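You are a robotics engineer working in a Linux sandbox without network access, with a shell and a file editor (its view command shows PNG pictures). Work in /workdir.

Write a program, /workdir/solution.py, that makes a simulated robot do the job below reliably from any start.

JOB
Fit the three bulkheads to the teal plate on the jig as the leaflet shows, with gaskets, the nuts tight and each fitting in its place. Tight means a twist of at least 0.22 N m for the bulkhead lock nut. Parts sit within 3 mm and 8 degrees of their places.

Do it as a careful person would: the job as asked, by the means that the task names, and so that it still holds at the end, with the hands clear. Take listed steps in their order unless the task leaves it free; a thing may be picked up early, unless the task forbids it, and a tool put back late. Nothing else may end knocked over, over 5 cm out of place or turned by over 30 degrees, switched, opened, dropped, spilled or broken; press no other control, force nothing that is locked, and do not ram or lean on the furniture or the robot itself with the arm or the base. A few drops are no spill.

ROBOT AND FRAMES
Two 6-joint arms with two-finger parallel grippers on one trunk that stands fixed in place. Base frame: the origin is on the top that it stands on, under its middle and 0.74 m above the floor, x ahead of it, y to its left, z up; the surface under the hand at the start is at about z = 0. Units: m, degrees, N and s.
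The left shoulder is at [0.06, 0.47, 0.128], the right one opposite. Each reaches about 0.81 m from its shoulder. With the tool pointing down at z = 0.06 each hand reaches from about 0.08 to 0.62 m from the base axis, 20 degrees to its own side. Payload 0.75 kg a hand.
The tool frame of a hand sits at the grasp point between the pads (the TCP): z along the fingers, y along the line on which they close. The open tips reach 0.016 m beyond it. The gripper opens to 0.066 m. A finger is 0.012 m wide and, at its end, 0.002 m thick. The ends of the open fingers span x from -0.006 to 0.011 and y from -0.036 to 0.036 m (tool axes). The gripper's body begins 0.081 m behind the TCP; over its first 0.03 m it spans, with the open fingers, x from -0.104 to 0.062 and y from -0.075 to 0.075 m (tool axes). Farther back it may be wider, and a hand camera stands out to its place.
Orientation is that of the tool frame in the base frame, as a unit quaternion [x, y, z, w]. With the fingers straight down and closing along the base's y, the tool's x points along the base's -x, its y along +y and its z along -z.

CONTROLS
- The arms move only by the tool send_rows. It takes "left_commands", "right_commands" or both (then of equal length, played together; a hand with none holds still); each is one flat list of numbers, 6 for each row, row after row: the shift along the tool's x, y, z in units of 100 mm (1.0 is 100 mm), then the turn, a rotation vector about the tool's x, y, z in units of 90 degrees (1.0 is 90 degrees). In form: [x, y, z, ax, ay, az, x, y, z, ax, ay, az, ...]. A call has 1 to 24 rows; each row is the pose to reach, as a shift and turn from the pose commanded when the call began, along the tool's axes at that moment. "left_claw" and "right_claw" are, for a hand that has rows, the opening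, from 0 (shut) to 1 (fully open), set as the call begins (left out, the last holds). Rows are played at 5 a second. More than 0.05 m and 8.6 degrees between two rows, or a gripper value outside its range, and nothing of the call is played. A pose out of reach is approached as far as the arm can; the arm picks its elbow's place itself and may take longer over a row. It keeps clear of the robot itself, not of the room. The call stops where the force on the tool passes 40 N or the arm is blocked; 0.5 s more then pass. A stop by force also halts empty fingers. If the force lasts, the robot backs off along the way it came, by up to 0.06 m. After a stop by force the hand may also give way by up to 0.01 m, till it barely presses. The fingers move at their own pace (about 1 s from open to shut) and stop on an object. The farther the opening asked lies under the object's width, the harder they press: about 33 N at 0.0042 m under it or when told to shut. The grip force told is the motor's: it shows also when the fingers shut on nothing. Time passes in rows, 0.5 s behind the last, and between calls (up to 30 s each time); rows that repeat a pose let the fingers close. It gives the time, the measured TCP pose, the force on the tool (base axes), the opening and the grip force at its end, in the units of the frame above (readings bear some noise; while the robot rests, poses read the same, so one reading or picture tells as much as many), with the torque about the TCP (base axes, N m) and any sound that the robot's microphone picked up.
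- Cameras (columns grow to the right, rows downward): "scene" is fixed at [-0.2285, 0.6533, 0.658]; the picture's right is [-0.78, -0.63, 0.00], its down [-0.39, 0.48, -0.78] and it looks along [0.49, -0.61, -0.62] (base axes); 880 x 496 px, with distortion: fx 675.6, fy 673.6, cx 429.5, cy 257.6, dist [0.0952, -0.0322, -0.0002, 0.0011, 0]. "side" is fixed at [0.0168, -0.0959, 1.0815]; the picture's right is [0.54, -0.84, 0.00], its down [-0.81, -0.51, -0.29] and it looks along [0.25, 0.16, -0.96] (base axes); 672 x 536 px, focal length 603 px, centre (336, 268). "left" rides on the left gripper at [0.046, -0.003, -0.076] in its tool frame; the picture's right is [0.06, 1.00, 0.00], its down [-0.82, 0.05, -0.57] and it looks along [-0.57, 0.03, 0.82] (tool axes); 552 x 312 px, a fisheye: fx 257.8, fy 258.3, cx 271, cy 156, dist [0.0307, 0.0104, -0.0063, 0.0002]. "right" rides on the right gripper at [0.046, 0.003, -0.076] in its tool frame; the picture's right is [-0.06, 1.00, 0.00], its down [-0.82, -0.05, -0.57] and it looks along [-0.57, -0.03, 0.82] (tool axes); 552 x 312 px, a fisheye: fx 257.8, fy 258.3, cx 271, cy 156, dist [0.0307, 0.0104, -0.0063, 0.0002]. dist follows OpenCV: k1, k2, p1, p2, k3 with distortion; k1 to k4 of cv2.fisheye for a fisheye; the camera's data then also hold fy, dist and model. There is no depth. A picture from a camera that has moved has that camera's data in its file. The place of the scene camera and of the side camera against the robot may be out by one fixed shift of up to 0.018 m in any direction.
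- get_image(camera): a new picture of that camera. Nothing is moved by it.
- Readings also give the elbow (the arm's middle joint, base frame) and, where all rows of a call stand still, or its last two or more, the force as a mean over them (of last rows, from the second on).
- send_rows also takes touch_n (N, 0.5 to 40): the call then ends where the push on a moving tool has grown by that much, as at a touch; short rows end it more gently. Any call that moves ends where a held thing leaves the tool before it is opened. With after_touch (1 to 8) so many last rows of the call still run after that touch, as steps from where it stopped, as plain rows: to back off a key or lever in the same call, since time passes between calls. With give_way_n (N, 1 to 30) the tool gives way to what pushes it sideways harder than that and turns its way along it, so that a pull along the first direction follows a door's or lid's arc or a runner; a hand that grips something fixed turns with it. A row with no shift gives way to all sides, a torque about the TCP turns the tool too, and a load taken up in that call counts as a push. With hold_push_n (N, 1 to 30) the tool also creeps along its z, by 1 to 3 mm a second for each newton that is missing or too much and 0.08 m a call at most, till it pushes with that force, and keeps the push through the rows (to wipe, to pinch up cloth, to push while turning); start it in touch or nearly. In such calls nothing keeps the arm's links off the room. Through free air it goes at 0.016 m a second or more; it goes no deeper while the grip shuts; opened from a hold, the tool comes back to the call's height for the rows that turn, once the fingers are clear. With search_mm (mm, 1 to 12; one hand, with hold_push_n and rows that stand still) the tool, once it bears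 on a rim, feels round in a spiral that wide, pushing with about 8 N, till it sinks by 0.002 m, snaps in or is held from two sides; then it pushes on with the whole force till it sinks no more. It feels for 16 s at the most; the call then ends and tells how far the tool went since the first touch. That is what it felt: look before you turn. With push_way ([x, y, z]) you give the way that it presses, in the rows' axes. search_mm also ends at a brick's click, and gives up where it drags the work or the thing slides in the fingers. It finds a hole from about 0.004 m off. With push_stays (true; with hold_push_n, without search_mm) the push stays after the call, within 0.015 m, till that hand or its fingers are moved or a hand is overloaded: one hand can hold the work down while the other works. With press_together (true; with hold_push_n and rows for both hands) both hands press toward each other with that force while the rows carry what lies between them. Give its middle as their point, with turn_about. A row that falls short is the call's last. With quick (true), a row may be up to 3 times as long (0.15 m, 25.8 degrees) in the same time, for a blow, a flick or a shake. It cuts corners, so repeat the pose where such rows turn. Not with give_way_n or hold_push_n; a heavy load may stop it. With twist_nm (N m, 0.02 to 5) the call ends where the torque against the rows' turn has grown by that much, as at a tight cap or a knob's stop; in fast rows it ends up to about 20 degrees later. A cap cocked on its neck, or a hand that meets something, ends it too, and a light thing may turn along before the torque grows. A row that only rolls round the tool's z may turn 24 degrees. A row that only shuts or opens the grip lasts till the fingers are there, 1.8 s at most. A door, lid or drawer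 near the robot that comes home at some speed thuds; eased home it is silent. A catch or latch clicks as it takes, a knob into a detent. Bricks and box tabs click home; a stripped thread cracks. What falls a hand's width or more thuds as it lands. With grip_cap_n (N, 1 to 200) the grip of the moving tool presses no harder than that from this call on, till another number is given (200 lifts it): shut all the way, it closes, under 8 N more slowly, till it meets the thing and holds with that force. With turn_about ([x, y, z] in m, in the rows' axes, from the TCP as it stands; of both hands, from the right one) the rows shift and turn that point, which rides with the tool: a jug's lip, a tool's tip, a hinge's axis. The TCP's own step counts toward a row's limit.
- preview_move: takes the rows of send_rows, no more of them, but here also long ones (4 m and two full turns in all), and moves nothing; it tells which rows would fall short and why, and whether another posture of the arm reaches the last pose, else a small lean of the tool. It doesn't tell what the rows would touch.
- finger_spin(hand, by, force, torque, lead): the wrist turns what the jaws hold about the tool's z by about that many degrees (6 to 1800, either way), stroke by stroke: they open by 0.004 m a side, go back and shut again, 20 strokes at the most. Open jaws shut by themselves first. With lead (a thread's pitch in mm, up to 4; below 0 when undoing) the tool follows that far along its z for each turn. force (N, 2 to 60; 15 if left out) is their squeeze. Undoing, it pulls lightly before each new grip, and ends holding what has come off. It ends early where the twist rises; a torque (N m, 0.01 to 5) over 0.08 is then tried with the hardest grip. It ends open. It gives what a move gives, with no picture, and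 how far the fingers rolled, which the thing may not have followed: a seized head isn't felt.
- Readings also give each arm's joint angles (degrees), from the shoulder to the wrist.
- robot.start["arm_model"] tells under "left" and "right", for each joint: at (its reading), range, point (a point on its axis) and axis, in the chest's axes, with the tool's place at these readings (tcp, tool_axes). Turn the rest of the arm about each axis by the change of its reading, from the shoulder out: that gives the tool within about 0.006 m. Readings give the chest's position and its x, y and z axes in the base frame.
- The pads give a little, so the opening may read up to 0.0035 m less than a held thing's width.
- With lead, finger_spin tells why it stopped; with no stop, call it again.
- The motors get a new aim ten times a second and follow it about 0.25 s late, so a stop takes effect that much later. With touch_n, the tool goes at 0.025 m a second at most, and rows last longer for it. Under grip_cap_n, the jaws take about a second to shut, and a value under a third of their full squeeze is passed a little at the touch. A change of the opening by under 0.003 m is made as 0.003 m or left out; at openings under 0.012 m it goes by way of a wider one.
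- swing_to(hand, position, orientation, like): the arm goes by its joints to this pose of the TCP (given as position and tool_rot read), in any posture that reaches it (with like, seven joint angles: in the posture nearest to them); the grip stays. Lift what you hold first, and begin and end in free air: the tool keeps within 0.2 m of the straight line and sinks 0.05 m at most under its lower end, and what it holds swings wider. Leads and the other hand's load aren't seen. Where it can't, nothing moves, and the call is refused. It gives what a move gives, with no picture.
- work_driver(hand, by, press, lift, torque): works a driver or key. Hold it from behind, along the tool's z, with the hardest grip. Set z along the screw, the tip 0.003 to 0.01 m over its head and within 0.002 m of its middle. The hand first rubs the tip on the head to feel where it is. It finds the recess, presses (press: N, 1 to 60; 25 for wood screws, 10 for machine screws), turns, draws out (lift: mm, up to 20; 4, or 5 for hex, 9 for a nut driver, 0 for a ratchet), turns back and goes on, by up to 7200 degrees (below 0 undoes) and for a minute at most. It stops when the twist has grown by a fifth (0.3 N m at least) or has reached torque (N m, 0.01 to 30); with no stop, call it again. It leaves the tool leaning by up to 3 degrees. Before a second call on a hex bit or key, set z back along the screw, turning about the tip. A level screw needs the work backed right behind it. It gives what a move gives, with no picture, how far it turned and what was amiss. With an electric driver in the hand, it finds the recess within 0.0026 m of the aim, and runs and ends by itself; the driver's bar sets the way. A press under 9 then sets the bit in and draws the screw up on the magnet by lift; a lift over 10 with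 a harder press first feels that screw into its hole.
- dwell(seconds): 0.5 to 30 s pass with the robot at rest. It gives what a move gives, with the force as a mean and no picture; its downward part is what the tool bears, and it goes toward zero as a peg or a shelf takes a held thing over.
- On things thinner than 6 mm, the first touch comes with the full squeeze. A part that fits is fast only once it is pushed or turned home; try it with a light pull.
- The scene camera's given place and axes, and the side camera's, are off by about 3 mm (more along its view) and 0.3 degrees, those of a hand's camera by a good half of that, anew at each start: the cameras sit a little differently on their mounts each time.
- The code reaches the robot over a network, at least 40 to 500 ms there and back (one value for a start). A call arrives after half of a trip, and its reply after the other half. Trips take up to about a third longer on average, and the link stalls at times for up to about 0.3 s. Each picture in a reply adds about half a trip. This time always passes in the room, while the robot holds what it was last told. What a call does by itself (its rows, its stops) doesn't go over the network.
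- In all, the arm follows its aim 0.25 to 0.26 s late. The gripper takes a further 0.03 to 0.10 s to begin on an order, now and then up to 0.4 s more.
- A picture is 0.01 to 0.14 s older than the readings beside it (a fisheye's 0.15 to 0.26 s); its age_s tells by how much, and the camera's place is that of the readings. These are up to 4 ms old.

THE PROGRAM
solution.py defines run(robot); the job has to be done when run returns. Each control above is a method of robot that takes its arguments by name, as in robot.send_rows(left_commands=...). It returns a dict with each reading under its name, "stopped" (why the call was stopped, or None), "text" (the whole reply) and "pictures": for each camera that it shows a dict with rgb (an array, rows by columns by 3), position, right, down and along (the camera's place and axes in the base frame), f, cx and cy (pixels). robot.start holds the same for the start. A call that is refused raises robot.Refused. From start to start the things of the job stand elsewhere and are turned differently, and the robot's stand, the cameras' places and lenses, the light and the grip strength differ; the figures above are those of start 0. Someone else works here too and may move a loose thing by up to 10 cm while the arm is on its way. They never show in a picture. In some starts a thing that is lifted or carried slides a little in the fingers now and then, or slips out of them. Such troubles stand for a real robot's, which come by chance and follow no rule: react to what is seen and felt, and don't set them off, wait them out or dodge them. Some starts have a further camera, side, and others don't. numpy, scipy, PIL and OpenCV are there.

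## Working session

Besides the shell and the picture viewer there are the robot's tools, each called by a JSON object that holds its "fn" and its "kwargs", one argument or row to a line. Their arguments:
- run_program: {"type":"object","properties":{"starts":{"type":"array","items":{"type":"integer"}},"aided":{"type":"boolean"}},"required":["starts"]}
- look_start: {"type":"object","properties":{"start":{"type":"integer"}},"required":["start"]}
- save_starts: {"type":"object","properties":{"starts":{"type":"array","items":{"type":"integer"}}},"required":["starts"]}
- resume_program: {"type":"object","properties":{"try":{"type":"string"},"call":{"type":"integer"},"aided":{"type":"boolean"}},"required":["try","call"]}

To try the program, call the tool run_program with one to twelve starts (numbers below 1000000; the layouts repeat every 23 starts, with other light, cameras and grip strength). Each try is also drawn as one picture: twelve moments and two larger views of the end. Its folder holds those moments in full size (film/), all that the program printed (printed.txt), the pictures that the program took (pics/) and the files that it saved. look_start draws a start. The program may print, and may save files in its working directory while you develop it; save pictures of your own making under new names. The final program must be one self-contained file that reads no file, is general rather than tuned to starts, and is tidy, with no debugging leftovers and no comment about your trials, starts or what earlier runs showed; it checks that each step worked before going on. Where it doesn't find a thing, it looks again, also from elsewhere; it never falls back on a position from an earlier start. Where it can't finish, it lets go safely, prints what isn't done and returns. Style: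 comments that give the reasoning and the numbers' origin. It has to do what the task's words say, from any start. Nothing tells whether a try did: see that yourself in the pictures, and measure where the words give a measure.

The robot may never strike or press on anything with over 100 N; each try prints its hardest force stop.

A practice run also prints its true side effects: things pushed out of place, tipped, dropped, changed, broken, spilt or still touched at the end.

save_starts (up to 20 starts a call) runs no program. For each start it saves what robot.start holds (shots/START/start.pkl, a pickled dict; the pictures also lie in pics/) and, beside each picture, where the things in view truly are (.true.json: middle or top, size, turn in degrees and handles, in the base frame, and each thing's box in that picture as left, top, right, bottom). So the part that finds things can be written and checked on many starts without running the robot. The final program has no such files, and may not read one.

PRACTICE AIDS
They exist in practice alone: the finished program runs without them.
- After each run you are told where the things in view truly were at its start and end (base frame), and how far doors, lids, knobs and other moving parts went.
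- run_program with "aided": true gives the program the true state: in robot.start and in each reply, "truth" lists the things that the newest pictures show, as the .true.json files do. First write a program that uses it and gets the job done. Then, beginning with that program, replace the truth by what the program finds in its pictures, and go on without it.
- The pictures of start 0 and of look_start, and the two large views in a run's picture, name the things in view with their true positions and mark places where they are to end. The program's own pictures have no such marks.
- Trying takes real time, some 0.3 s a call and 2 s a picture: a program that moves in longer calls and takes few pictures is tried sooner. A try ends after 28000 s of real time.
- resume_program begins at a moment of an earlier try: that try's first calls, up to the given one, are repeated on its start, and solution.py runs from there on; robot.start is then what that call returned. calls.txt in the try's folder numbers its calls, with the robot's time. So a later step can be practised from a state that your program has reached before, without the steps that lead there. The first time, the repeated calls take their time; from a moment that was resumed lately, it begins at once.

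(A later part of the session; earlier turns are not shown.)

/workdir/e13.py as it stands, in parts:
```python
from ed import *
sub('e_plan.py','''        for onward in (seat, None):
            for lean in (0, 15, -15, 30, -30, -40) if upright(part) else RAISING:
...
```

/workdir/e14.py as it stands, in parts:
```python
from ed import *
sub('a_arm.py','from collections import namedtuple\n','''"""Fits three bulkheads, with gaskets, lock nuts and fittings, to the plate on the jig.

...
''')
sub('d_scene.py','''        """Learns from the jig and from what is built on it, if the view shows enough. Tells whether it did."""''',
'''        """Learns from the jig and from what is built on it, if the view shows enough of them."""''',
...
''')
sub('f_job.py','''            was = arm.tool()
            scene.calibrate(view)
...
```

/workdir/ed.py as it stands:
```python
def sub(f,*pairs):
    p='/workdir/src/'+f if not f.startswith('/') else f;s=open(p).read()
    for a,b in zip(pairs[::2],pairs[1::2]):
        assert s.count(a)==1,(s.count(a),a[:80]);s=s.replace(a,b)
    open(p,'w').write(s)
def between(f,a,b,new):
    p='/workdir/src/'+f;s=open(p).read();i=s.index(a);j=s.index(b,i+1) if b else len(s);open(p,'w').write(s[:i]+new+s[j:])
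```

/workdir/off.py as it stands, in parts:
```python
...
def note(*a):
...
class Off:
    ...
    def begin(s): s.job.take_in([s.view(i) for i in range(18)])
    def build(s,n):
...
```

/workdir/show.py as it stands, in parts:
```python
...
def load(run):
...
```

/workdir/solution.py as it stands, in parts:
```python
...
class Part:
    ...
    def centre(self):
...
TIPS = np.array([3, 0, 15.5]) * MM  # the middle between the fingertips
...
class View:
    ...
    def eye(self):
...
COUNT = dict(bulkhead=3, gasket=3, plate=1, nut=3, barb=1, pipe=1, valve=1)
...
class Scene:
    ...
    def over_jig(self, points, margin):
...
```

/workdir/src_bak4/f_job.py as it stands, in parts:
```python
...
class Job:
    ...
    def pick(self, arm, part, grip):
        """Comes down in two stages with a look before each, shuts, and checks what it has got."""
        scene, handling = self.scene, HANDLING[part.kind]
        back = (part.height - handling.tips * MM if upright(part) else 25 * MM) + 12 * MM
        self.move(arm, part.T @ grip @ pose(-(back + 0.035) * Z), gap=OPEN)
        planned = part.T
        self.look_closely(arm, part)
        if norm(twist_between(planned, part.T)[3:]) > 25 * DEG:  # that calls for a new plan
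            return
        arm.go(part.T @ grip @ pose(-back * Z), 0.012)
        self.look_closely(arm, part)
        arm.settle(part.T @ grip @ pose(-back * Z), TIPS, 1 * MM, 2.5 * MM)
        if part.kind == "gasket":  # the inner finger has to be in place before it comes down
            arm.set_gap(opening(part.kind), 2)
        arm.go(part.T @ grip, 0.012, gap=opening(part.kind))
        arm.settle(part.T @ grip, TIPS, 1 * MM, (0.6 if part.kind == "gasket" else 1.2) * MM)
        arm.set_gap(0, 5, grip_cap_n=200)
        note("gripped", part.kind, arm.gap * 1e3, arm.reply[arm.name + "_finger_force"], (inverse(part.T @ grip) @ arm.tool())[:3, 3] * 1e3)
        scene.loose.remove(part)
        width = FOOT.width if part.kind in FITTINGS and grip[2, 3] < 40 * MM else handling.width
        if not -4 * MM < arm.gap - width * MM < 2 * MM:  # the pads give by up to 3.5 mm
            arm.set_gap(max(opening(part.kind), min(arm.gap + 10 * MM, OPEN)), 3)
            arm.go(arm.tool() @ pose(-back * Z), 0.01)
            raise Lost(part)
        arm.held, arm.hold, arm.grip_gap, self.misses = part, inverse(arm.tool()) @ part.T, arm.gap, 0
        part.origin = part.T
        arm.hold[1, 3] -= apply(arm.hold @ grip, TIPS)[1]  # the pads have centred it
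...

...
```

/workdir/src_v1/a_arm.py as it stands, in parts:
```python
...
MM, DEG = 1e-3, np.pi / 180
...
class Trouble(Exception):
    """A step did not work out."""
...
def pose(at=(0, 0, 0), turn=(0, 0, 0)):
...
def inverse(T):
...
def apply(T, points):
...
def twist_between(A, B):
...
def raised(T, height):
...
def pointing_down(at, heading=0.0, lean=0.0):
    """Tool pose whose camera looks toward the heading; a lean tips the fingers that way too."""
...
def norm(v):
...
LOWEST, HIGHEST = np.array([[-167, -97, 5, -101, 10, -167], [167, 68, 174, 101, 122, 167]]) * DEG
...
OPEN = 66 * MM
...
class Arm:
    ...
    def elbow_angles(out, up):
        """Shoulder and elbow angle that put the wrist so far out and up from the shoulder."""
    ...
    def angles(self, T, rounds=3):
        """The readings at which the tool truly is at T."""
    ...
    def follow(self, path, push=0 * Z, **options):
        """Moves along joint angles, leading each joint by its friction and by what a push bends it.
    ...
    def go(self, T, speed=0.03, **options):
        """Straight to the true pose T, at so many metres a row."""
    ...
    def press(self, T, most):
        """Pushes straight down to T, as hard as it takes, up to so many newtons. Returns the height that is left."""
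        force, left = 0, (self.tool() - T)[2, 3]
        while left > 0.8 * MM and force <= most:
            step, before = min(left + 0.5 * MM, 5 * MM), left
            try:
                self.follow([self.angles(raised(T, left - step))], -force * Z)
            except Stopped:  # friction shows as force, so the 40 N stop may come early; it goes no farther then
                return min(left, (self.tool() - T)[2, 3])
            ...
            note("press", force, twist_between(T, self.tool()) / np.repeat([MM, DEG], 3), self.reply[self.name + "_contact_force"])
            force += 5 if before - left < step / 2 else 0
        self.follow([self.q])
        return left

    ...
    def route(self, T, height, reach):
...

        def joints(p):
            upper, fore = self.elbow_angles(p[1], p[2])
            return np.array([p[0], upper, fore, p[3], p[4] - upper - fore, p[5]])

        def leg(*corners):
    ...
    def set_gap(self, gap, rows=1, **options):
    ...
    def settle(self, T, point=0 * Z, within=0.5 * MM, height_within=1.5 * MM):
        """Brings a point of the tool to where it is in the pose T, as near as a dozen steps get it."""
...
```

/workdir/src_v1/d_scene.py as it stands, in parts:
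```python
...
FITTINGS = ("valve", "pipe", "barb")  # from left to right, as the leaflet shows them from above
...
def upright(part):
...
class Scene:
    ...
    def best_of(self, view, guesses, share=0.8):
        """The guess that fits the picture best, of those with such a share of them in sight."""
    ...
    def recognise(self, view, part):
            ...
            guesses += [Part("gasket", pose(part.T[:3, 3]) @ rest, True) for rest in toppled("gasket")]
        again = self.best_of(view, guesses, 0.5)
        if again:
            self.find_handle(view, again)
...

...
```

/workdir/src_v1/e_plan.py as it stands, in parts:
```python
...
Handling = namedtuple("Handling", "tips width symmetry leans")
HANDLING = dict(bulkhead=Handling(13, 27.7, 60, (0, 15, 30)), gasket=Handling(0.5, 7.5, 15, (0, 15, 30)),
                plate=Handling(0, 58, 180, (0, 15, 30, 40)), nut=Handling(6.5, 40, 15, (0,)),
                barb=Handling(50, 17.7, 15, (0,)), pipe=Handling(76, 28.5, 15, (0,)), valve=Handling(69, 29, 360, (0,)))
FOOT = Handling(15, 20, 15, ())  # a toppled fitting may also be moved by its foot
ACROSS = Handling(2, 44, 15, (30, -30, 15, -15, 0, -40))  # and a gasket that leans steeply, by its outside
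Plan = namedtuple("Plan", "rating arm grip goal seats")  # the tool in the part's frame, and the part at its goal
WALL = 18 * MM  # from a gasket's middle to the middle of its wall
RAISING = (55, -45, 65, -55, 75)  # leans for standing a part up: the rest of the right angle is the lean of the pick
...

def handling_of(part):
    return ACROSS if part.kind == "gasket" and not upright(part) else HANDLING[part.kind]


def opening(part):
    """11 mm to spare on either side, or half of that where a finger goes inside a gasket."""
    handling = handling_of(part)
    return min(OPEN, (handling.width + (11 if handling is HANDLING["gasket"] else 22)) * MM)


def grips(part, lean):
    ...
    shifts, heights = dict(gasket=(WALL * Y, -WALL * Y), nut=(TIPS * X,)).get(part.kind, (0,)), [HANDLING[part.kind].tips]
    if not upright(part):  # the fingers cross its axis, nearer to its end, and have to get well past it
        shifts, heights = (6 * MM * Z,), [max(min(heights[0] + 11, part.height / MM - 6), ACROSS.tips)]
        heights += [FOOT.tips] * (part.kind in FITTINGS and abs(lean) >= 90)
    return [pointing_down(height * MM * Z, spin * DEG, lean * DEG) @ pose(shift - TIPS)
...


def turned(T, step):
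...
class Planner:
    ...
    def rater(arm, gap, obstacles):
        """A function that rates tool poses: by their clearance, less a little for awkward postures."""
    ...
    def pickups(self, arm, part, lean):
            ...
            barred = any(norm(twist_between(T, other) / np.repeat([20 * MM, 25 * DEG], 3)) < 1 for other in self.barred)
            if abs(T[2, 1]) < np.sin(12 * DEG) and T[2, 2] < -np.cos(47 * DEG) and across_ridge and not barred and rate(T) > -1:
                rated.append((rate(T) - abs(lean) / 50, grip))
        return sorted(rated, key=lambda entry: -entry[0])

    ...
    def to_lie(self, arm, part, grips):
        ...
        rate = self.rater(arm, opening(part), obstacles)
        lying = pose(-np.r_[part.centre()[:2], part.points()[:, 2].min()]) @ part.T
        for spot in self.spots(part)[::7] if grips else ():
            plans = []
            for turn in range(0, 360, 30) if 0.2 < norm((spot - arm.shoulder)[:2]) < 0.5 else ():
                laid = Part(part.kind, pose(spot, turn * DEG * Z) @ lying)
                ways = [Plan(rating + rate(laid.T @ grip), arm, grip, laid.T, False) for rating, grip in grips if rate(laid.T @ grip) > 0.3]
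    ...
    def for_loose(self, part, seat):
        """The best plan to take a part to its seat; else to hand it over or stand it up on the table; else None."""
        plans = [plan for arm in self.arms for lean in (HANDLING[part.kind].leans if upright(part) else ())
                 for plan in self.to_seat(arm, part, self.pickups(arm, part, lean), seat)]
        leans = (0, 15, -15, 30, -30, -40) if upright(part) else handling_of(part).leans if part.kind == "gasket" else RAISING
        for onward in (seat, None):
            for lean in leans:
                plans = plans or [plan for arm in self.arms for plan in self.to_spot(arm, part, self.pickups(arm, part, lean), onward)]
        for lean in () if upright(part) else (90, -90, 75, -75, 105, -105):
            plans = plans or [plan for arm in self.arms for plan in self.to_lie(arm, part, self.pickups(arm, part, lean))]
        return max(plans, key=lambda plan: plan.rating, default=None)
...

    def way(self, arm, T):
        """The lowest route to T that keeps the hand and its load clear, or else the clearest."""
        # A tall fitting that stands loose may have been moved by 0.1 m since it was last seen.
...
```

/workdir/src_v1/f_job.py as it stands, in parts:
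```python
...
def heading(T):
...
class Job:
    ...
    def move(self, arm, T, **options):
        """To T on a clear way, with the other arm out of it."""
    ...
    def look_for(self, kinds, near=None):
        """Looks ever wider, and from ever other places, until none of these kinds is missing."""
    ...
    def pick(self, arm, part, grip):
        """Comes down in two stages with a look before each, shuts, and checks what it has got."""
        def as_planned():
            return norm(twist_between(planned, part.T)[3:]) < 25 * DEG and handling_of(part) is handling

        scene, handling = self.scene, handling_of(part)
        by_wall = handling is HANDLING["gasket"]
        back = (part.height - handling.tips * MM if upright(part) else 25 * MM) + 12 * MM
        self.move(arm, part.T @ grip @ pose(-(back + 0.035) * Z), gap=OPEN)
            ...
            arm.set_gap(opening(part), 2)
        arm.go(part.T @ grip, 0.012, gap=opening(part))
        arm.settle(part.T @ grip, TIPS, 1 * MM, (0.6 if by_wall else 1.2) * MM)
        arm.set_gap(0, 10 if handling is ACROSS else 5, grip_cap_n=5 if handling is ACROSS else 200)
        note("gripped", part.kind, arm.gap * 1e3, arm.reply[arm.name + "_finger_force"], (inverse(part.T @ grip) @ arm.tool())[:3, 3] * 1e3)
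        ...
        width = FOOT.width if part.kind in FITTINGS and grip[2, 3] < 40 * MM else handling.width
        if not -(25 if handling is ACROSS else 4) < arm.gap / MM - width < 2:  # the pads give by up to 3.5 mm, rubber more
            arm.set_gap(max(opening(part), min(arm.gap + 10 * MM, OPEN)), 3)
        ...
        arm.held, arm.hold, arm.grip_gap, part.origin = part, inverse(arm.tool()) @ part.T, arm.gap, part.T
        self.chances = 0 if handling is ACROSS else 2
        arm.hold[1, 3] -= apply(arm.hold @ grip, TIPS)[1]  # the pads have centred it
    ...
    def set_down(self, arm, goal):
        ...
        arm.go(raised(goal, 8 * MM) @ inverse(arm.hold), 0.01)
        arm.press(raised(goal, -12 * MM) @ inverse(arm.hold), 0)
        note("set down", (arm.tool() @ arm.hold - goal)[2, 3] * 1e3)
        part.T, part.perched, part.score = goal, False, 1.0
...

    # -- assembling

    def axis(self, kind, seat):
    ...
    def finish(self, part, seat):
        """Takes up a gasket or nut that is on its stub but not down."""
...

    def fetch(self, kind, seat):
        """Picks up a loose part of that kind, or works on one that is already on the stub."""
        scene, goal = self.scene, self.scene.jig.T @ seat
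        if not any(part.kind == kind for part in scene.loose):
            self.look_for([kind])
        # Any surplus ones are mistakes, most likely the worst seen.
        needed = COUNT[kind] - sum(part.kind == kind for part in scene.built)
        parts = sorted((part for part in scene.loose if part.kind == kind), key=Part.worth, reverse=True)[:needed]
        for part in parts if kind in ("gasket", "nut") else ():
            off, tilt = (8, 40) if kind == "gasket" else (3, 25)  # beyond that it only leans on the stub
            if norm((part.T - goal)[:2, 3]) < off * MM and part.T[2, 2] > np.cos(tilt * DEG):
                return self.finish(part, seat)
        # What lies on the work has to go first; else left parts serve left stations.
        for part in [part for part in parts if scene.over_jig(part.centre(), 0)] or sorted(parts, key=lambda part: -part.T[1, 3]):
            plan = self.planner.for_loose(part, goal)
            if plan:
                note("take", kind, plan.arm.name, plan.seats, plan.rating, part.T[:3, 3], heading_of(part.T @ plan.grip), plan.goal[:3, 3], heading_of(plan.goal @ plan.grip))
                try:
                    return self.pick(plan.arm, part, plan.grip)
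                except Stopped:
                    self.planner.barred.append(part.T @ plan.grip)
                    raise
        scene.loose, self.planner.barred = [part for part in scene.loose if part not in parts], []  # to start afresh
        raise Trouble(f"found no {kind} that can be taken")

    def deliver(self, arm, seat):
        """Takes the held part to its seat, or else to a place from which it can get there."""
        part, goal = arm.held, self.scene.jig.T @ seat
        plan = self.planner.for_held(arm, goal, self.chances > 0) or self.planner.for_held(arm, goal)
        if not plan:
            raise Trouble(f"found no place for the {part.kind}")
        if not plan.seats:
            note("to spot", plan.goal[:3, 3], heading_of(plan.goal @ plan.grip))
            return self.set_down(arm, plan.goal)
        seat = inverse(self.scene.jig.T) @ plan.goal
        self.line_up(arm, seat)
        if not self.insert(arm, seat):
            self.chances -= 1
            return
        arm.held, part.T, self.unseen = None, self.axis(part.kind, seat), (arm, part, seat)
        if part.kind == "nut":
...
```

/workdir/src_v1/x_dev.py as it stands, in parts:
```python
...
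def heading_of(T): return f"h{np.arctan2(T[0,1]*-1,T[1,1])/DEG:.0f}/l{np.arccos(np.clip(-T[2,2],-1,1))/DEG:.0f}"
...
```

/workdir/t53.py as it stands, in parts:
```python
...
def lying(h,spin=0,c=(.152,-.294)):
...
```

```bash
cd /workdir && cat > e15.py <<'EOF'
from ed import *
sub('a_arm.py','''        """Pushes straight down to T, as hard as it takes, up to so many newtons. Returns the height that is left."""
''','''        """Pushes straight down to T, as hard as it takes, up to so many newtons. Returns the height that is left.

        Meeting something hard at speed makes a blow of several times the push. So each step is spread over
        four rows (6 mm a second), the last ones are short, and the push is eased when the hand runs ahead."""
''','''            step, before = min(left + 0.5 * MM, 5 * MM), left
            try:
                self.follow([self.angles(raised(T, left - step))], -force * Z)
''','''            step, before = min(left + 0.5 * MM, (3 if force and left < 10 * MM else 5) * MM), left
            try:
                self.follow([self.angles(raised(T, left - k * step / 4)) for k in range(1, 5)], -force * Z)
''','''            force += 5 if before - left < step / 2 else 0
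''','''            force += 5 if before - left < step / 2 else -5 if force and before - left > 1.2 * step else 0
''','''        def joints(p):
            upper, fore = self.elbow_angles(p[1], p[2])
            return np.array([p[0], upper, fore, p[3], p[4] - upper - fore, p[5]])
''','''        def joints(p):  # a hand that leans may have to give up some of that on the way up
            upper, fore = self.elbow_angles(p[1], p[2])
            return np.clip([p[0], upper, fore, p[3], p[4] - upper - fore, p[5]], LOWEST, HIGHEST)
''')
sub('d_scene.py','''        again = self.best_of(view, guesses, 0.5)
''','''        elif part.kind in FITTINGS and not upright(part):  # end for end, about its middle or its thickest part
            guesses += [Part(part.kind, part.T @ pose((part.height + more * MM) * Z, np.pi * X), part.perched) for more in (0, 20)]
        again = self.best_of(view, guesses, 0.5)
''')
sub('e_plan.py','''ACROSS = Handling(2, 44, 15, (30, -30, 15, -15, 0, -40))  # and a gasket that leans steeply, by its outside
''','','''def handling_of(part):
    return ACROSS if part.kind == "gasket" and not upright(part) else HANDLING[part.kind]


''','''def lying(part):
    """Whether it has to be stood up. A gasket is taken the same way however it leans."""
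    return not upright(part) and part.kind != "gasket"


''','''    handling = handling_of(part)
    return min(OPEN, (handling.width + (11 if handling is HANDLING["gasket"] else 22)) * MM)
''','''    return min(OPEN, (HANDLING[part.kind].width + (11 if part.kind == "gasket" else 22)) * MM)
''','''    if not upright(part):  # the fingers cross its axis, nearer to its end, and have to get well past it
        shifts, heights = (6 * MM * Z,), [max(min(heights[0] + 11, part.height / MM - 6), ACROSS.tips)]
''','''    if lying(part):  # the fingers cross its axis, nearer to its end, and have to get well past it
        shifts, heights = (6 * MM * Z,), [min(heights[0] + 11, part.height / MM - 6)]
''','''            if abs(T[2, 1]) < np.sin(12 * DEG) and T[2, 2] < -np.cos(47 * DEG) and across_ridge and not barred and rate(T) > -1:
''','''            level = abs(T[2, 1]) < np.sin(12 * DEG)
            if part.kind == "gasket" and not level:  # the fingers may slope with it, if the lower one is off the table
                level = abs(T[2, 1]) < np.sin(35 * DEG) and apply(T, TIPS)[2] - abs(T[2, 1]) * opening(part) / 2 > 4 * MM
            if level and T[2, 2] < -np.cos(47 * DEG) and across_ridge and not barred and rate(T) > -1:
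''','''        lying = pose(-np.r_[part.centre()[:2], part.points()[:, 2].min()]) @ part.T
''','''        rest = pose(-np.r_[part.centre()[:2], part.points()[:, 2].min()]) @ part.T
''','pose(spot, turn * DEG * Z) @ lying)','pose(spot, turn * DEG * Z) @ rest)',
'''for lean in (HANDLING[part.kind].leans if upright(part) else ())''','''for lean in (() if lying(part) else HANDLING[part.kind].leans)''',
'''        leans = (0, 15, -15, 30, -30, -40) if upright(part) else handling_of(part).leans if part.kind == "gasket" else RAISING
        for onward in (seat, None):
            for lean in leans:
''','''        for onward in (seat, None):
            for lean in RAISING if lying(part) else (0, 15, -15, 30, -30, -40):
''','''        for lean in () if upright(part) else (90, -90, 75, -75, 105, -105):
''','''        for lean in (90, -90, 75, -75, 105, -105) if lying(part) else ():
''','''    def way(self, arm, T):
''','''    def for_shove(self, part):
        """An arm, and the poses between which its shut fingers push the part 60 mm toward more room; else None."""
        points, middle, obstacles = part.points(), part.centre(), self.obstacles([part], 8 * MM)
        bottom, top = max(points[:, 2].min(), 0), points[:, 2].max()
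        fence = cKDTree(obstacles[(bottom + 3 * MM < obstacles[:, 2]) & (obstacles[:, 2] < 0.1), :2])
        ways = [T[:3, 0] for T in turned(np.eye(4), 15)]
        rooms = np.array([[fence.query((points + far * MM * way)[:, :2])[0].min() for far in (20, 30, 45, 60)] for way in ways])
        raters = [(arm, self.rater(arm, 0, obstacles), self.rater(arm, 0, np.vstack([obstacles, points]))) for arm in self.arms]
        for way in (ways[k] for k in np.argsort(-rooms[:, -1]) if rooms[k].min() > 3 * MM):
            behind, shoves = middle + (((points - middle) @ way).min() - 14 * MM) * way, []
            for height in (min(middle[2], bottom + 14 * MM) + 2 * MM, top - 6 * MM):  # low down, or over what it leans on
                for turn, lean in np.mgrid[0:360:30, 0:41:20].reshape(2, -1).T:
                    start = pointing_down(np.r_[behind[:2], max(height, 3 * MM)], turn * DEG, lean * DEG) @ pose(-TIPS)
                    path = [pose(far * MM * way) @ start for far in (23, 46, 70)]
                    shoves += [(min(map(rate, path)) + rate_start(start) - lean / 100 - 10 * height, arm, start, path[-1])
                               for arm, rate, rate_start in raters if rate_start(start) > 0 and min(map(rate, path)) > 0]
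            if shoves:
                return max(shoves, key=lambda entry: entry[0])[1:]
        return None

    def way(self, arm, T):
''')
sub('f_job.py','''            return norm(twist_between(planned, part.T)[3:]) < 25 * DEG and handling_of(part) is handling

        scene, handling = self.scene, handling_of(part)
        by_wall = handling is HANDLING["gasket"]
''','''            return norm(twist_between(planned, part.T)[3:]) < 25 * DEG

        scene, handling, by_wall = self.scene, HANDLING[part.kind], part.kind == "gasket"
''','arm.go(part.T @ grip, 0.012, gap=opening(part))','arm.go(part.T @ grip, 0.008, gap=opening(part))',
'arm.set_gap(0, 10 if handling is ACROSS else 5, grip_cap_n=5 if handling is ACROSS else 200)','arm.set_gap(0, 5, grip_cap_n=200)',
'if not -(25 if handling is ACROSS else 4) < arm.gap / MM - width < 2:  # the pads give by up to 3.5 mm, rubber more','if not -4 < arm.gap / MM - width < 2:  # the pads give by up to 3.5 mm',
'self.chances = 0 if handling is ACROSS else 2','self.chances = 2',
'''        arm.press(raised(goal, -12 * MM) @ inverse(arm.hold), 0)
''','''        # Friction may pass for the touch, and a fitting that is let go some millimetres up may topple.
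        # So it is pushed as far as the table is known to be, and only feels its way from there.
        arm.press(raised(goal, 1 * MM) @ inverse(arm.hold), 5)
        arm.press(raised(goal, -12 * MM) @ inverse(arm.hold), 0)
''','''    # -- assembling
''','''    def shove(self, arm, start, end):
        self.move(arm, start @ pose(-0.06 * Z), gap=0)
        arm.go(start, 0.006)
        arm.settle(start, TIPS, 2 * MM)
        arm.go(end, 0.004)
        arm.go(end @ pose(-0.06 * Z), 0.01)

    # -- assembling
''','''        scene.loose, self.planner.barred = [part for part in scene.loose if part not in parts], []  # to start afresh
        raise Trouble(f"found no {kind} that can be taken")
''','''        # No grip has room, so one is pushed into the open, and all are sought afresh. The plate would sweep too much along.
        try:
            shove = parts and kind != "plate" and self.planner.for_shove(parts[0])
            note("shove", parts and parts[0].centre(), *((shove[0].name, shove[1][:3, 3], shove[2][:3, 3], heading_of(shove[1])) if shove else ()))
            if shove:
                self.shove(*shove)
        finally:
            scene.loose, self.planner.barred = [part for part in scene.loose if part not in parts], []
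        raise Trouble(f"found no {kind} that can be taken")
''')
EOF
python e15.py && python fin.py && cp final_v1.py solution.py && cat > t54.py <<'EOF'
from off import *
def show(pl): return pl and (round(pl.rating,2),pl.arm.name,pl.seats,'lean',round(np.arccos(-(p.T@pl.grip)[2,2])/DEG),'slope',round(np.arcsin((p.T@pl.grip)[2,1])/DEG),apply(p.T@pl.grip,TIPS).round(3).tolist())
def sh(s): return s and (s[0].name,apply(s[1],TIPS).round(3).tolist(),apply(s[2],TIPS).round(3).tolist(),round(heading(s[1])/DEG),round(np.arccos(-s[1][2,2])/DEG))
o=Off('040_start1016');o.begin();S,P=o.S,o.P;o.build(5);S.loose=[p for p in S.loose if p.kind!='gasket']
base=list(S.loose);seat=S.jig.T@pose([.085,0,.026]);jx,jy=S.jig.T[:2,3];print(jx,jy)
def ring(at,tilt,head): return pose(at)@pose(turn=head*DEG*Z)@pose(turn=tilt*DEG*Y)
cases={'1016':pickle.load(open('/tmp/g1016.pkl','rb'))[0]}
for t in (28,45,60,75):
    c,s=np.cos(t*DEG),np.sin(t*DEG)
    for side in (1,-1):
        cases[f'edge{t} {side}']=ring([jx+side*(.0445+.018/np.tan(t*DEG)-.022*c),jy+.03,.022*s],t,0 if side>0 else 180)
for h in (0,90,180): 
    cases[f'stub{h}']=ring([jx+.027*np.cos(h*DEG),jy-.085+.027*np.sin(h*DEG),.04],55,h)
    cases[f'round{h}']=ring([jx+.007*np.cos(h*DEG),jy-.085+.007*np.sin(h*DEG),.043],48,h)
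for k,T in cases.items():
    p=Part('gasket',T,True);S.loose=base+[p];t=time.time();a=show(P.for_loose(p,seat));t1=time.time();print(k,a,'|',sh(P.for_shove(p)),round(t1-t,1),round(time.time()-t1,1))
o=Off('040_start1014');o.begin();S,P=o.S,o.P;o.build(12)
p=Part('valve',pickle.load(open('/tmp/v1014.pkl','rb'))[0]);S.loose=[p];t=time.time();s=P.for_shove(p);print(sh(s),time.time()-t)
p.T=pose((s[2]-s[1])[:3,3]*6/7)@p.T;print(show(P.for_loose(p,S.jig.T@pose([-.085,0,.032],-90*DEG*Z))))
EOF
python t54.py
```

```text
unused arg uprights eye
undefined set() lines 1913 longest 141
0.2080380214946226 -0.09828774805925146
1016 None | None 0.7 0.2
edge28 1 (np.float64(1.86), 'right', True, 'lean', 28, 'slope', 14, [0.275, -0.053, 0.007]) | None 1.0 0.4
edge28 -1 (np.float64(1.82), 'right', True, 'lean', 28, 'slope', 14, [0.141, -0.084, 0.007]) | None 0.8 2.1
edge45 1 None | ('right', [0.228, -0.052, 0.028], [0.289, -0.087, 0.028], 60, 0) 0.6 0.3
edge45 -1 None | ('right', [0.191, -0.068, 0.028], [0.121, -0.068, 0.028], 30, 0) 0.8 0.2
edge60 1 (np.float64(0.52), 'right', True, 'lean', 36, 'slope', 26, [0.248, -0.053, 0.027]) | ('right', [0.231, -0.091, 0.034], [0.28, -0.042, 0.034], 180, 20) 0.1 0.2
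edge60 -1 (np.float64(0.5), 'right', True, 'lean', 36, 'slope', 26, [0.168, -0.084, 0.027]) | ('right', [0.189, -0.068, 0.034], [0.119, -0.068, 0.034], 60, 0) 0.1 0.3
edge75 1 (np.float64(0.51), 'right', True, 'lean', 46, 'slope', 14, [0.251, -0.051, 0.026]) | ('right', [0.231, -0.046, 0.038], [0.281, -0.096, 0.038], 60, 0) 0.1 0.4
edge75 -1 (np.float64(0.28), 'left', False, 'lean', 46, 'slope', 14, [0.165, -0.051, 0.026]) | ('right', [0.184, -0.068, 0.038], [0.114, -0.068, 0.038], 90, 0) 0.2 0.4
stub0 (np.float64(1.39), 'right', True, 'lean', 41, 'slope', 12, [0.238, -0.201, 0.036]) | ('right', [0.208, -0.183, 0.054], [0.278, -0.183, 0.054], 90, 0) 0.4 0.3
round0 None | None 0.5 0.0
stub90 (np.float64(1.14), 'right', True, 'lean', 32, 'slope', -24, [0.192, -0.151, 0.033]) | ('right', [0.238, -0.172, 0.054], [0.178, -0.137, 0.054], 150, 0) 0.3 0.3
round90 None | None 0.6 0.0
stub180 (np.float64(1.42), 'right', True, 'lean', 41, 'slope', 12, [0.178, -0.166, 0.036]) | ('right', [0.208, -0.183, 0.054], [0.138, -0.183, 0.054], 90, 0) 0.3 0.3
round180 None | None 0.6 0.0
('left', [0.074, 0.039, 0.013], [0.074, -0.031, 0.013], 180, 20) 0.7825560569763184
(np.float64(0.28), 'right', False, 'lean', 32, 'slope', 10, [0.058, -0.111, 0.005])
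```

```bash
cd /workdir && cat > e16.py <<'EOF'
from ed import *
sub('e_plan.py','abs(T[2, 1]) * opening(part) / 2 > 4 * MM','abs(T[2, 1]) * opening(part) / 2 > 1 * MM')
between('e_plan.py','    def for_shove(','    def way(','''    def for_shove(self, part):
        """An arm, and the poses between which its shut fingers push the part 60 mm toward more room; else None."""
        points, obstacles = part.points(), self.obstacles([part], 8 * MM)
        # The obstacles as walls down to the table, from a little under their tops: the part may rest on those.
        near = obstacles[norm((obstacles - part.centre())[:, :2]) < 0.17]
        walls = cKDTree(np.vstack([near - down * MM * Z for down in range(4, 150, 3)]))
        ways = [T[:3, 0] for T in turned(np.eye(4), 15)]
        rooms = np.array([[walls.query(points + far * MM * way, distance_upper_bound=0.05)[0].min() for far in (15, 30, 45, 60)]
                          for way in ways])
        raters = [(arm, self.rater(arm, 0, obstacles), self.rater(arm, 0, np.vstack([obstacles, points]))) for arm in self.arms]
        for way in (ways[k] for k in np.argsort(-rooms[:, -1]) if rooms[k].min() > 2 * MM):
            shoves = []
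            for height in np.interp([0.3, 0.5, 0.7], [0, 1], [points[:, 2].min(), points[:, 2].max()]):
                upper = points[points[:, 2] > height]
                behind = upper.mean(0) + (((upper - upper.mean(0)) @ way).min() - 16 * MM) * way
                for turn, lean in np.mgrid[0:360:30, 0:41:20].reshape(2, -1).T:
                    start = pointing_down(np.r_[behind[:2], height], turn * DEG, lean * DEG) @ pose(-TIPS)
                    path = [pose(far * MM * way) @ start for far in (12, 24, 48, 72)]
                    shoves += [(min(map(rate, path)) + rate_start(start) - lean / 100 - 10 * height, arm, start, path[-1])
                               for arm, rate, rate_start in raters if rate_start(start) > 0 and min(map(rate, path)) > 0]
            if shoves:
                return max(shoves, key=lambda entry: entry[0])[1:]
        return None

''')
between('f_job.py','    def fetch(','    def deliver(','''    def fetch(self, kind, seat):
        """Picks up a loose part of that kind, or works on one that is already on the stub."""
        def off(part):
            return norm((part.T - goal)[:2, 3]) / MM

        scene, goal = self.scene, self.scene.jig.T @ seat
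        if not any(part.kind == kind for part in scene.loose):
            self.look_for([kind])
        # Any surplus ones are mistakes, most likely the worst seen.
        needed = COUNT[kind] - sum(part.kind == kind for part in scene.built)
        parts = sorted((part for part in scene.loose if part.kind == kind), key=Part.worth, reverse=True)[:needed]
        # One in the seat's way has to go first, and what lies on the work next; else left parts serve left stations.
        parts.sort(key=lambda part: (not scene.over_jig(part.centre(), 0), -part.T[1, 3]))
        parts = [part for part in parts if off(part) < 45] or parts
        for part in parts if kind in ("gasket", "nut") else ():
            most, tilt = (8, 40) if kind == "gasket" else (3, 25)  # beyond that it is better taken off again
            if off(part) < most and part.T[2, 2] > np.cos(tilt * DEG):
                return self.finish(part, seat)
        for part in parts:
            plan = self.planner.for_loose(part, goal)
            if plan:
                note("take", kind, plan.arm.name, plan.seats, plan.rating, part.T[:3, 3], heading_of(part.T @ plan.grip), plan.goal[:3, 3], heading_of(plan.goal @ plan.grip))
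                try:
                    return self.pick(plan.arm, part, plan.grip)
                except Stopped:
                    self.planner.barred.append(part.T @ plan.grip)
                    raise
        if parts and kind == "gasket" and off(parts[0]) < 12:  # hooked on the stub, with no room for a finger inside
            return self.finish(parts[0], seat)
        # No grip has room, so one is pushed into the open and sought afresh. The plate would sweep too much along.
        try:
            shove = parts and kind != "plate" and self.planner.for_shove(parts[0])
            note("shove", parts and parts[0].centre(), *((shove[0].name, shove[1][:3, 3], shove[2][:3, 3], heading_of(shove[1])) if shove else ()))
            if shove:
                self.shove(*shove)
        finally:
            scene.loose, self.planner.barred = [part for part in scene.loose if part not in parts], []
        raise Trouble(f"found no {kind} that can be taken")

''')
EOF
python e16.py && python fin.py && cp final_v1.py solution.py && python t54.py
```

```text
unused arg uprights eye
undefined set() lines 1924 longest 141
0.2080380214946226 -0.09828774805925146
1016 None | ('right', [0.23, -0.061, 0.024], [0.266, 0.001, 0.024], 150, 0) 0.7 1.2
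edge28 1 (np.float64(1.96), 'right', True, 'lean', 28, 'slope', 19, [0.278, -0.081, 0.005]) | ('right', [0.262, -0.106, 0.007], [0.262, -0.034, 0.007], 180, 20) 1.1 1.7
edge28 -1 (np.float64(1.85), 'right', True, 'lean', 28, 'slope', 19, [0.138, -0.081, 0.005]) | ('right', [0.154, -0.03, 0.007], [0.154, -0.102, 0.007], 0, 20) 0.9 4.3
edge45 1 None | ('right', [0.225, -0.048, 0.024], [0.276, -0.099, 0.024], 30, 0) 0.6 0.7
edge45 -1 None | ('right', [0.193, -0.062, 0.024], [0.123, -0.081, 0.024], 30, 0) 0.9 0.7
edge60 1 (np.float64(0.52), 'right', True, 'lean', 36, 'slope', 26, [0.248, -0.053, 0.027]) | ('right', [0.23, -0.041, 0.028], [0.266, -0.103, 0.028], 30, 0) 0.1 0.4
edge60 -1 (np.float64(0.5), 'right', True, 'lean', 36, 'slope', 26, [0.168, -0.084, 0.027]) | ('left', [0.191, -0.068, 0.028], [0.119, -0.068, 0.028], -90, 20) 0.1 0.3
edge75 1 (np.float64(0.51), 'right', True, 'lean', 46, 'slope', 14, [0.251, -0.051, 0.026]) | ('right', [0.233, -0.04, 0.03], [0.269, -0.102, 0.03], 120, 0) 0.1 0.5
edge75 -1 (np.float64(0.28), 'left', False, 'lean', 46, 'slope', 14, [0.165, -0.051, 0.026]) | ('right', [0.186, -0.068, 0.03], [0.114, -0.068, 0.03], 90, 0) 0.2 0.4
stub0 (np.float64(1.39), 'right', True, 'lean', 41, 'slope', 12, [0.238, -0.201, 0.036]) | ('right', [0.22, -0.218, 0.041], [0.239, -0.149, 0.041], 150, 20) 0.4 3.3
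round0 None | None 0.5 2.7
stub90 (np.float64(1.14), 'right', True, 'lean', 32, 'slope', -24, [0.192, -0.151, 0.033]) | ('left', [0.246, -0.159, 0.033], [0.174, -0.159, 0.033], -90, 40) 0.3 0.7
round90 None | None 0.6 1.1
stub180 (np.float64(1.42), 'right', True, 'lean', 41, 'slope', 12, [0.178, -0.166, 0.036]) | ('right', [0.203, -0.154, 0.041], [0.167, -0.217, 0.041], -30, 40) 0.3 1.4
round180 None | None 0.6 2.3
('right', [0.027, -0.065, 0.02], [0.078, -0.014, 0.02], 120, 40) 1.4834976196289062
(np.float64(-0.24), 'right', False, 'lean', 11, 'slope', -10, [0.12, 0.052, 0.011])
```

```bash
cd /workdir && ls && wc -l src/*.py && cmp solution.py final_v1.py && echo same_as_v1 && cat mk.py && cat off.py && cat fin.py
```

```text
an.py
an1.py
an2.py
an3.py
ba.py
cam.py
ck.py
dev.py
e1.py
e10.py
e11.py
e12.py
e13.py
e14.py
e15.py
e16.py
e2.py
e3.py
e4.py
e5.py
e6.py
e7.py
e8.py
e9.py
ed.py
eng.py
explore2.py
fin.py
final.py
final_v1.py
fing.py
g.sh
geo.py
gn.sh
jigs.pkl
kin.py
lay.py
mk.py
mk.sh
mont.py
n.py
o1.txt
o2.txt
off.py
ov.py
pics
plot.py
pm.py
prof.pkl
prof.py
raw.py
replay.py
runs
sf.py
shots
show.py
solution.py
src
src_bak1
src_bak2
src_bak3
src_bak4
src_bak5
src_v1
start0
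t1.py
t10.py
t11.py
t12.py
t13.py
t14.py
t15.py
t16.py
t17.py
t18.py
t19.py
t2.py
t20.py
t21.py
t22.py
t23.py
t24.py
t25.py
t26.py
t3.py
t30.py
t31.py
t32.py
t33.py
t34.py
t35.py
t36.py
t37.py
t38.py
t39.py
t4.py
t40.py
t41.py
t42.py
t5.py
t50.py
t51.py
t52.py
t53.py
t54.py
t6.py
t7.py
t8.py
t9.py
tv.py
un.py
v
   387 src/a_arm.py
   172 src/b_shapes.py
   218 src/c_view.py
   419 src/d_scene.py
   253 src/e_plan.py
   497 src/f_job.py
    31 src/x1.py
    10 src/x10.py
    18 src/x11.py
    25 src/x12.py
     9 src/x13.py
     8 src/x14.py
    55 src/x15.py
    17 src/x16.py
    15 src/x17.py
    19 src/x18.py
    15 src/x19.py
    22 src/x2.py
    29 src/x3.py
    25 src/x4.py
     5 src/x5.py
    11 src/x6.py
    17 src/x7.py
    20 src/x8.py
    11 src/x9.py
    79 src/x_dev.py
  2387 total
same_as_v1
# mk.py xN [RUN CALL] : builds solution.py, with the state saved at that call of that run
import sys,glob,pickle,gzip,base64
code=''.join(open(f).read() for f in sorted(glob.glob('src/[a-h]_*.py')))+open('src/x_dev.py').read()+open(f'src/{sys.argv[1]}.py').read()
if sys.argv[2:]:
    run=glob.glob(f'runs/{sys.argv[2]}*')[0];st=pickle.load(open(f'{run}/ck{sys.argv[3]}.pkl','rb'))
    st['readings']={k:v for k,v in pickle.load(open(run+'/log.pkl','rb'))[0].items() if k.startswith(('left_','right_'))}
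    code+=f"\nCHECKPOINT=({sys.argv[3]},{base64.b64encode(gzip.compress(pickle.dumps(st)))!r})\n";print(run,st['label'])
open('solution.py','w').write(code);compile(code,'s','exec')
# offline scene from the pictures of a run without a log
from dev import *
import raw,json
exec(source())
VERB=[False]
def note(*a):
    if VERB[0]: print(*a)
class Off:
    def __init__(s,run):
        s.run=glob.glob(f'/workdir/runs/{run}*')[0];n=int(s.run.split('start')[-1])
        s.start=pickle.load(open(f'/workdir/shots/{n}/start.pkl','rb'))
        s.calls=[int(l.split()[0]) for l in open(s.run+'/calls.txt') if 'get_image' in l];s.F=raw.files(s.run)[-len(s.calls):]
        s.job=Job(s);s.S=s.job.scene;s.P=s.job.planner
    def get_image(s,camera):
        f=s.F[s.i];d=json.load(open(f[:-3]+'json'));d={k:np.array(v) if isinstance(v,list) else v for k,v in d.items()};d['rgb']=cv2.imread(f)[...,::-1].copy();return dict(pictures={camera:d})
    def view(s,i,gap=OPEN):
        s.i=i;arm=s.job.arms['right' in os.path.basename(s.F[i])];arm.gap=gap;v=s.S.photo(arm);arm.q=v.q;return v
    def begin(s): s.job.take_in([s.view(i) for i in range(18)])
    def build(s,n):
        S=s.S
        for kind,k in STEPS[:n]:
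            p=Part(kind,np.eye(4));p.seat=pose([STATIONS[k]*MM,0,SEATED[kind]*MM]);p.T=S.jig.T@p.seat;S.built.append(p)
            if kind=='bulkhead': S.jig.solids=S.jig.solids+[Solid('black',18,18.1,hexagon(46,STATIONS[k]))]
        S.loose=[p for p in S.loose if sum(q.kind==p.kind for q in S.built)==0]
import os
def say(p): return f"{p.kind} {p.centre().round(4).tolist()} tilt {np.arccos(np.clip(p.T[2,2],-1,1))/DEG:.0f} toward {np.arctan2(p.T[1,2],p.T[0,2])/DEG:.0f} score {p.score:.2f} perched {p.perched}"
# builds the tidy final solution.py
import glob,re,ast,collections
code=''.join(open(f).read() for f in sorted(glob.glob('src/[a-h]_*.py')))
code=''.join(l for l in code.splitlines(True) if not re.match(r'\s*note\(',l))
assert 'note(' not in code
tree=ast.parse(code)
open('solution.py','w').write(code);open('final.py','w').write(code)
# crude lint: unused locals, globals, methods
loads=collections.Counter(n.id for n in ast.walk(tree) if isinstance(n,ast.Name) and isinstance(n.ctx,ast.Load))
attrs=collections.Counter(n.attr for n in ast.walk(tree) if isinstance(n,ast.Attribute) and isinstance(n.ctx,ast.Load))
for n in ast.walk(tree):
    if isinstance(n,(ast.FunctionDef,ast.ClassDef)) and not loads[n.name] and not attrs[n.name] and not n.name.startswith('__') and n.name!='run': print('unused def',n.name)
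    if isinstance(n,ast.Attribute) and isinstance(n.ctx,ast.Store) and not attrs[n.attr]: print('unused attr',n.attr)
    if isinstance(n,ast.FunctionDef):
        L={m.id for m in ast.walk(n) if isinstance(m,ast.Name) and isinstance(m.ctx,ast.Load)}
        for m in ast.walk(n):
            if isinstance(m,ast.Name) and isinstance(m.ctx,ast.Store) and m.id not in L and m.id!='_': print('unused local',n.name,m.id)
        for a in n.args.args:
            if a.arg not in L and a.arg!='self': print('unused arg',n.name,a.arg)
for n in tree.body:
    if isinstance(n,ast.Assign):
        for m in ast.walk(n):
            if isinstance(m,ast.Name) and isinstance(m.ctx,ast.Store) and not loads[m.id]: print('unused global',m.id)
import builtins
stores={n.id for n in ast.walk(tree) if isinstance(n,ast.Name) and isinstance(n.ctx,ast.Store)}|{n.name for n in ast.walk(tree) if isinstance(n,(ast.FunctionDef,ast.ClassDef,ast.ExceptHandler))}|{n.arg for n in ast.walk(tree) if isinstance(n,ast.arg)}|{(n.asname or n.name) for n in ast.walk(tree) if isinstance(n,ast.alias)}|set(dir(builtins))
print('undefined',set(loads)-stores,'lines',code.count('\n'),'longest',max(map(len,code.splitlines())))
```

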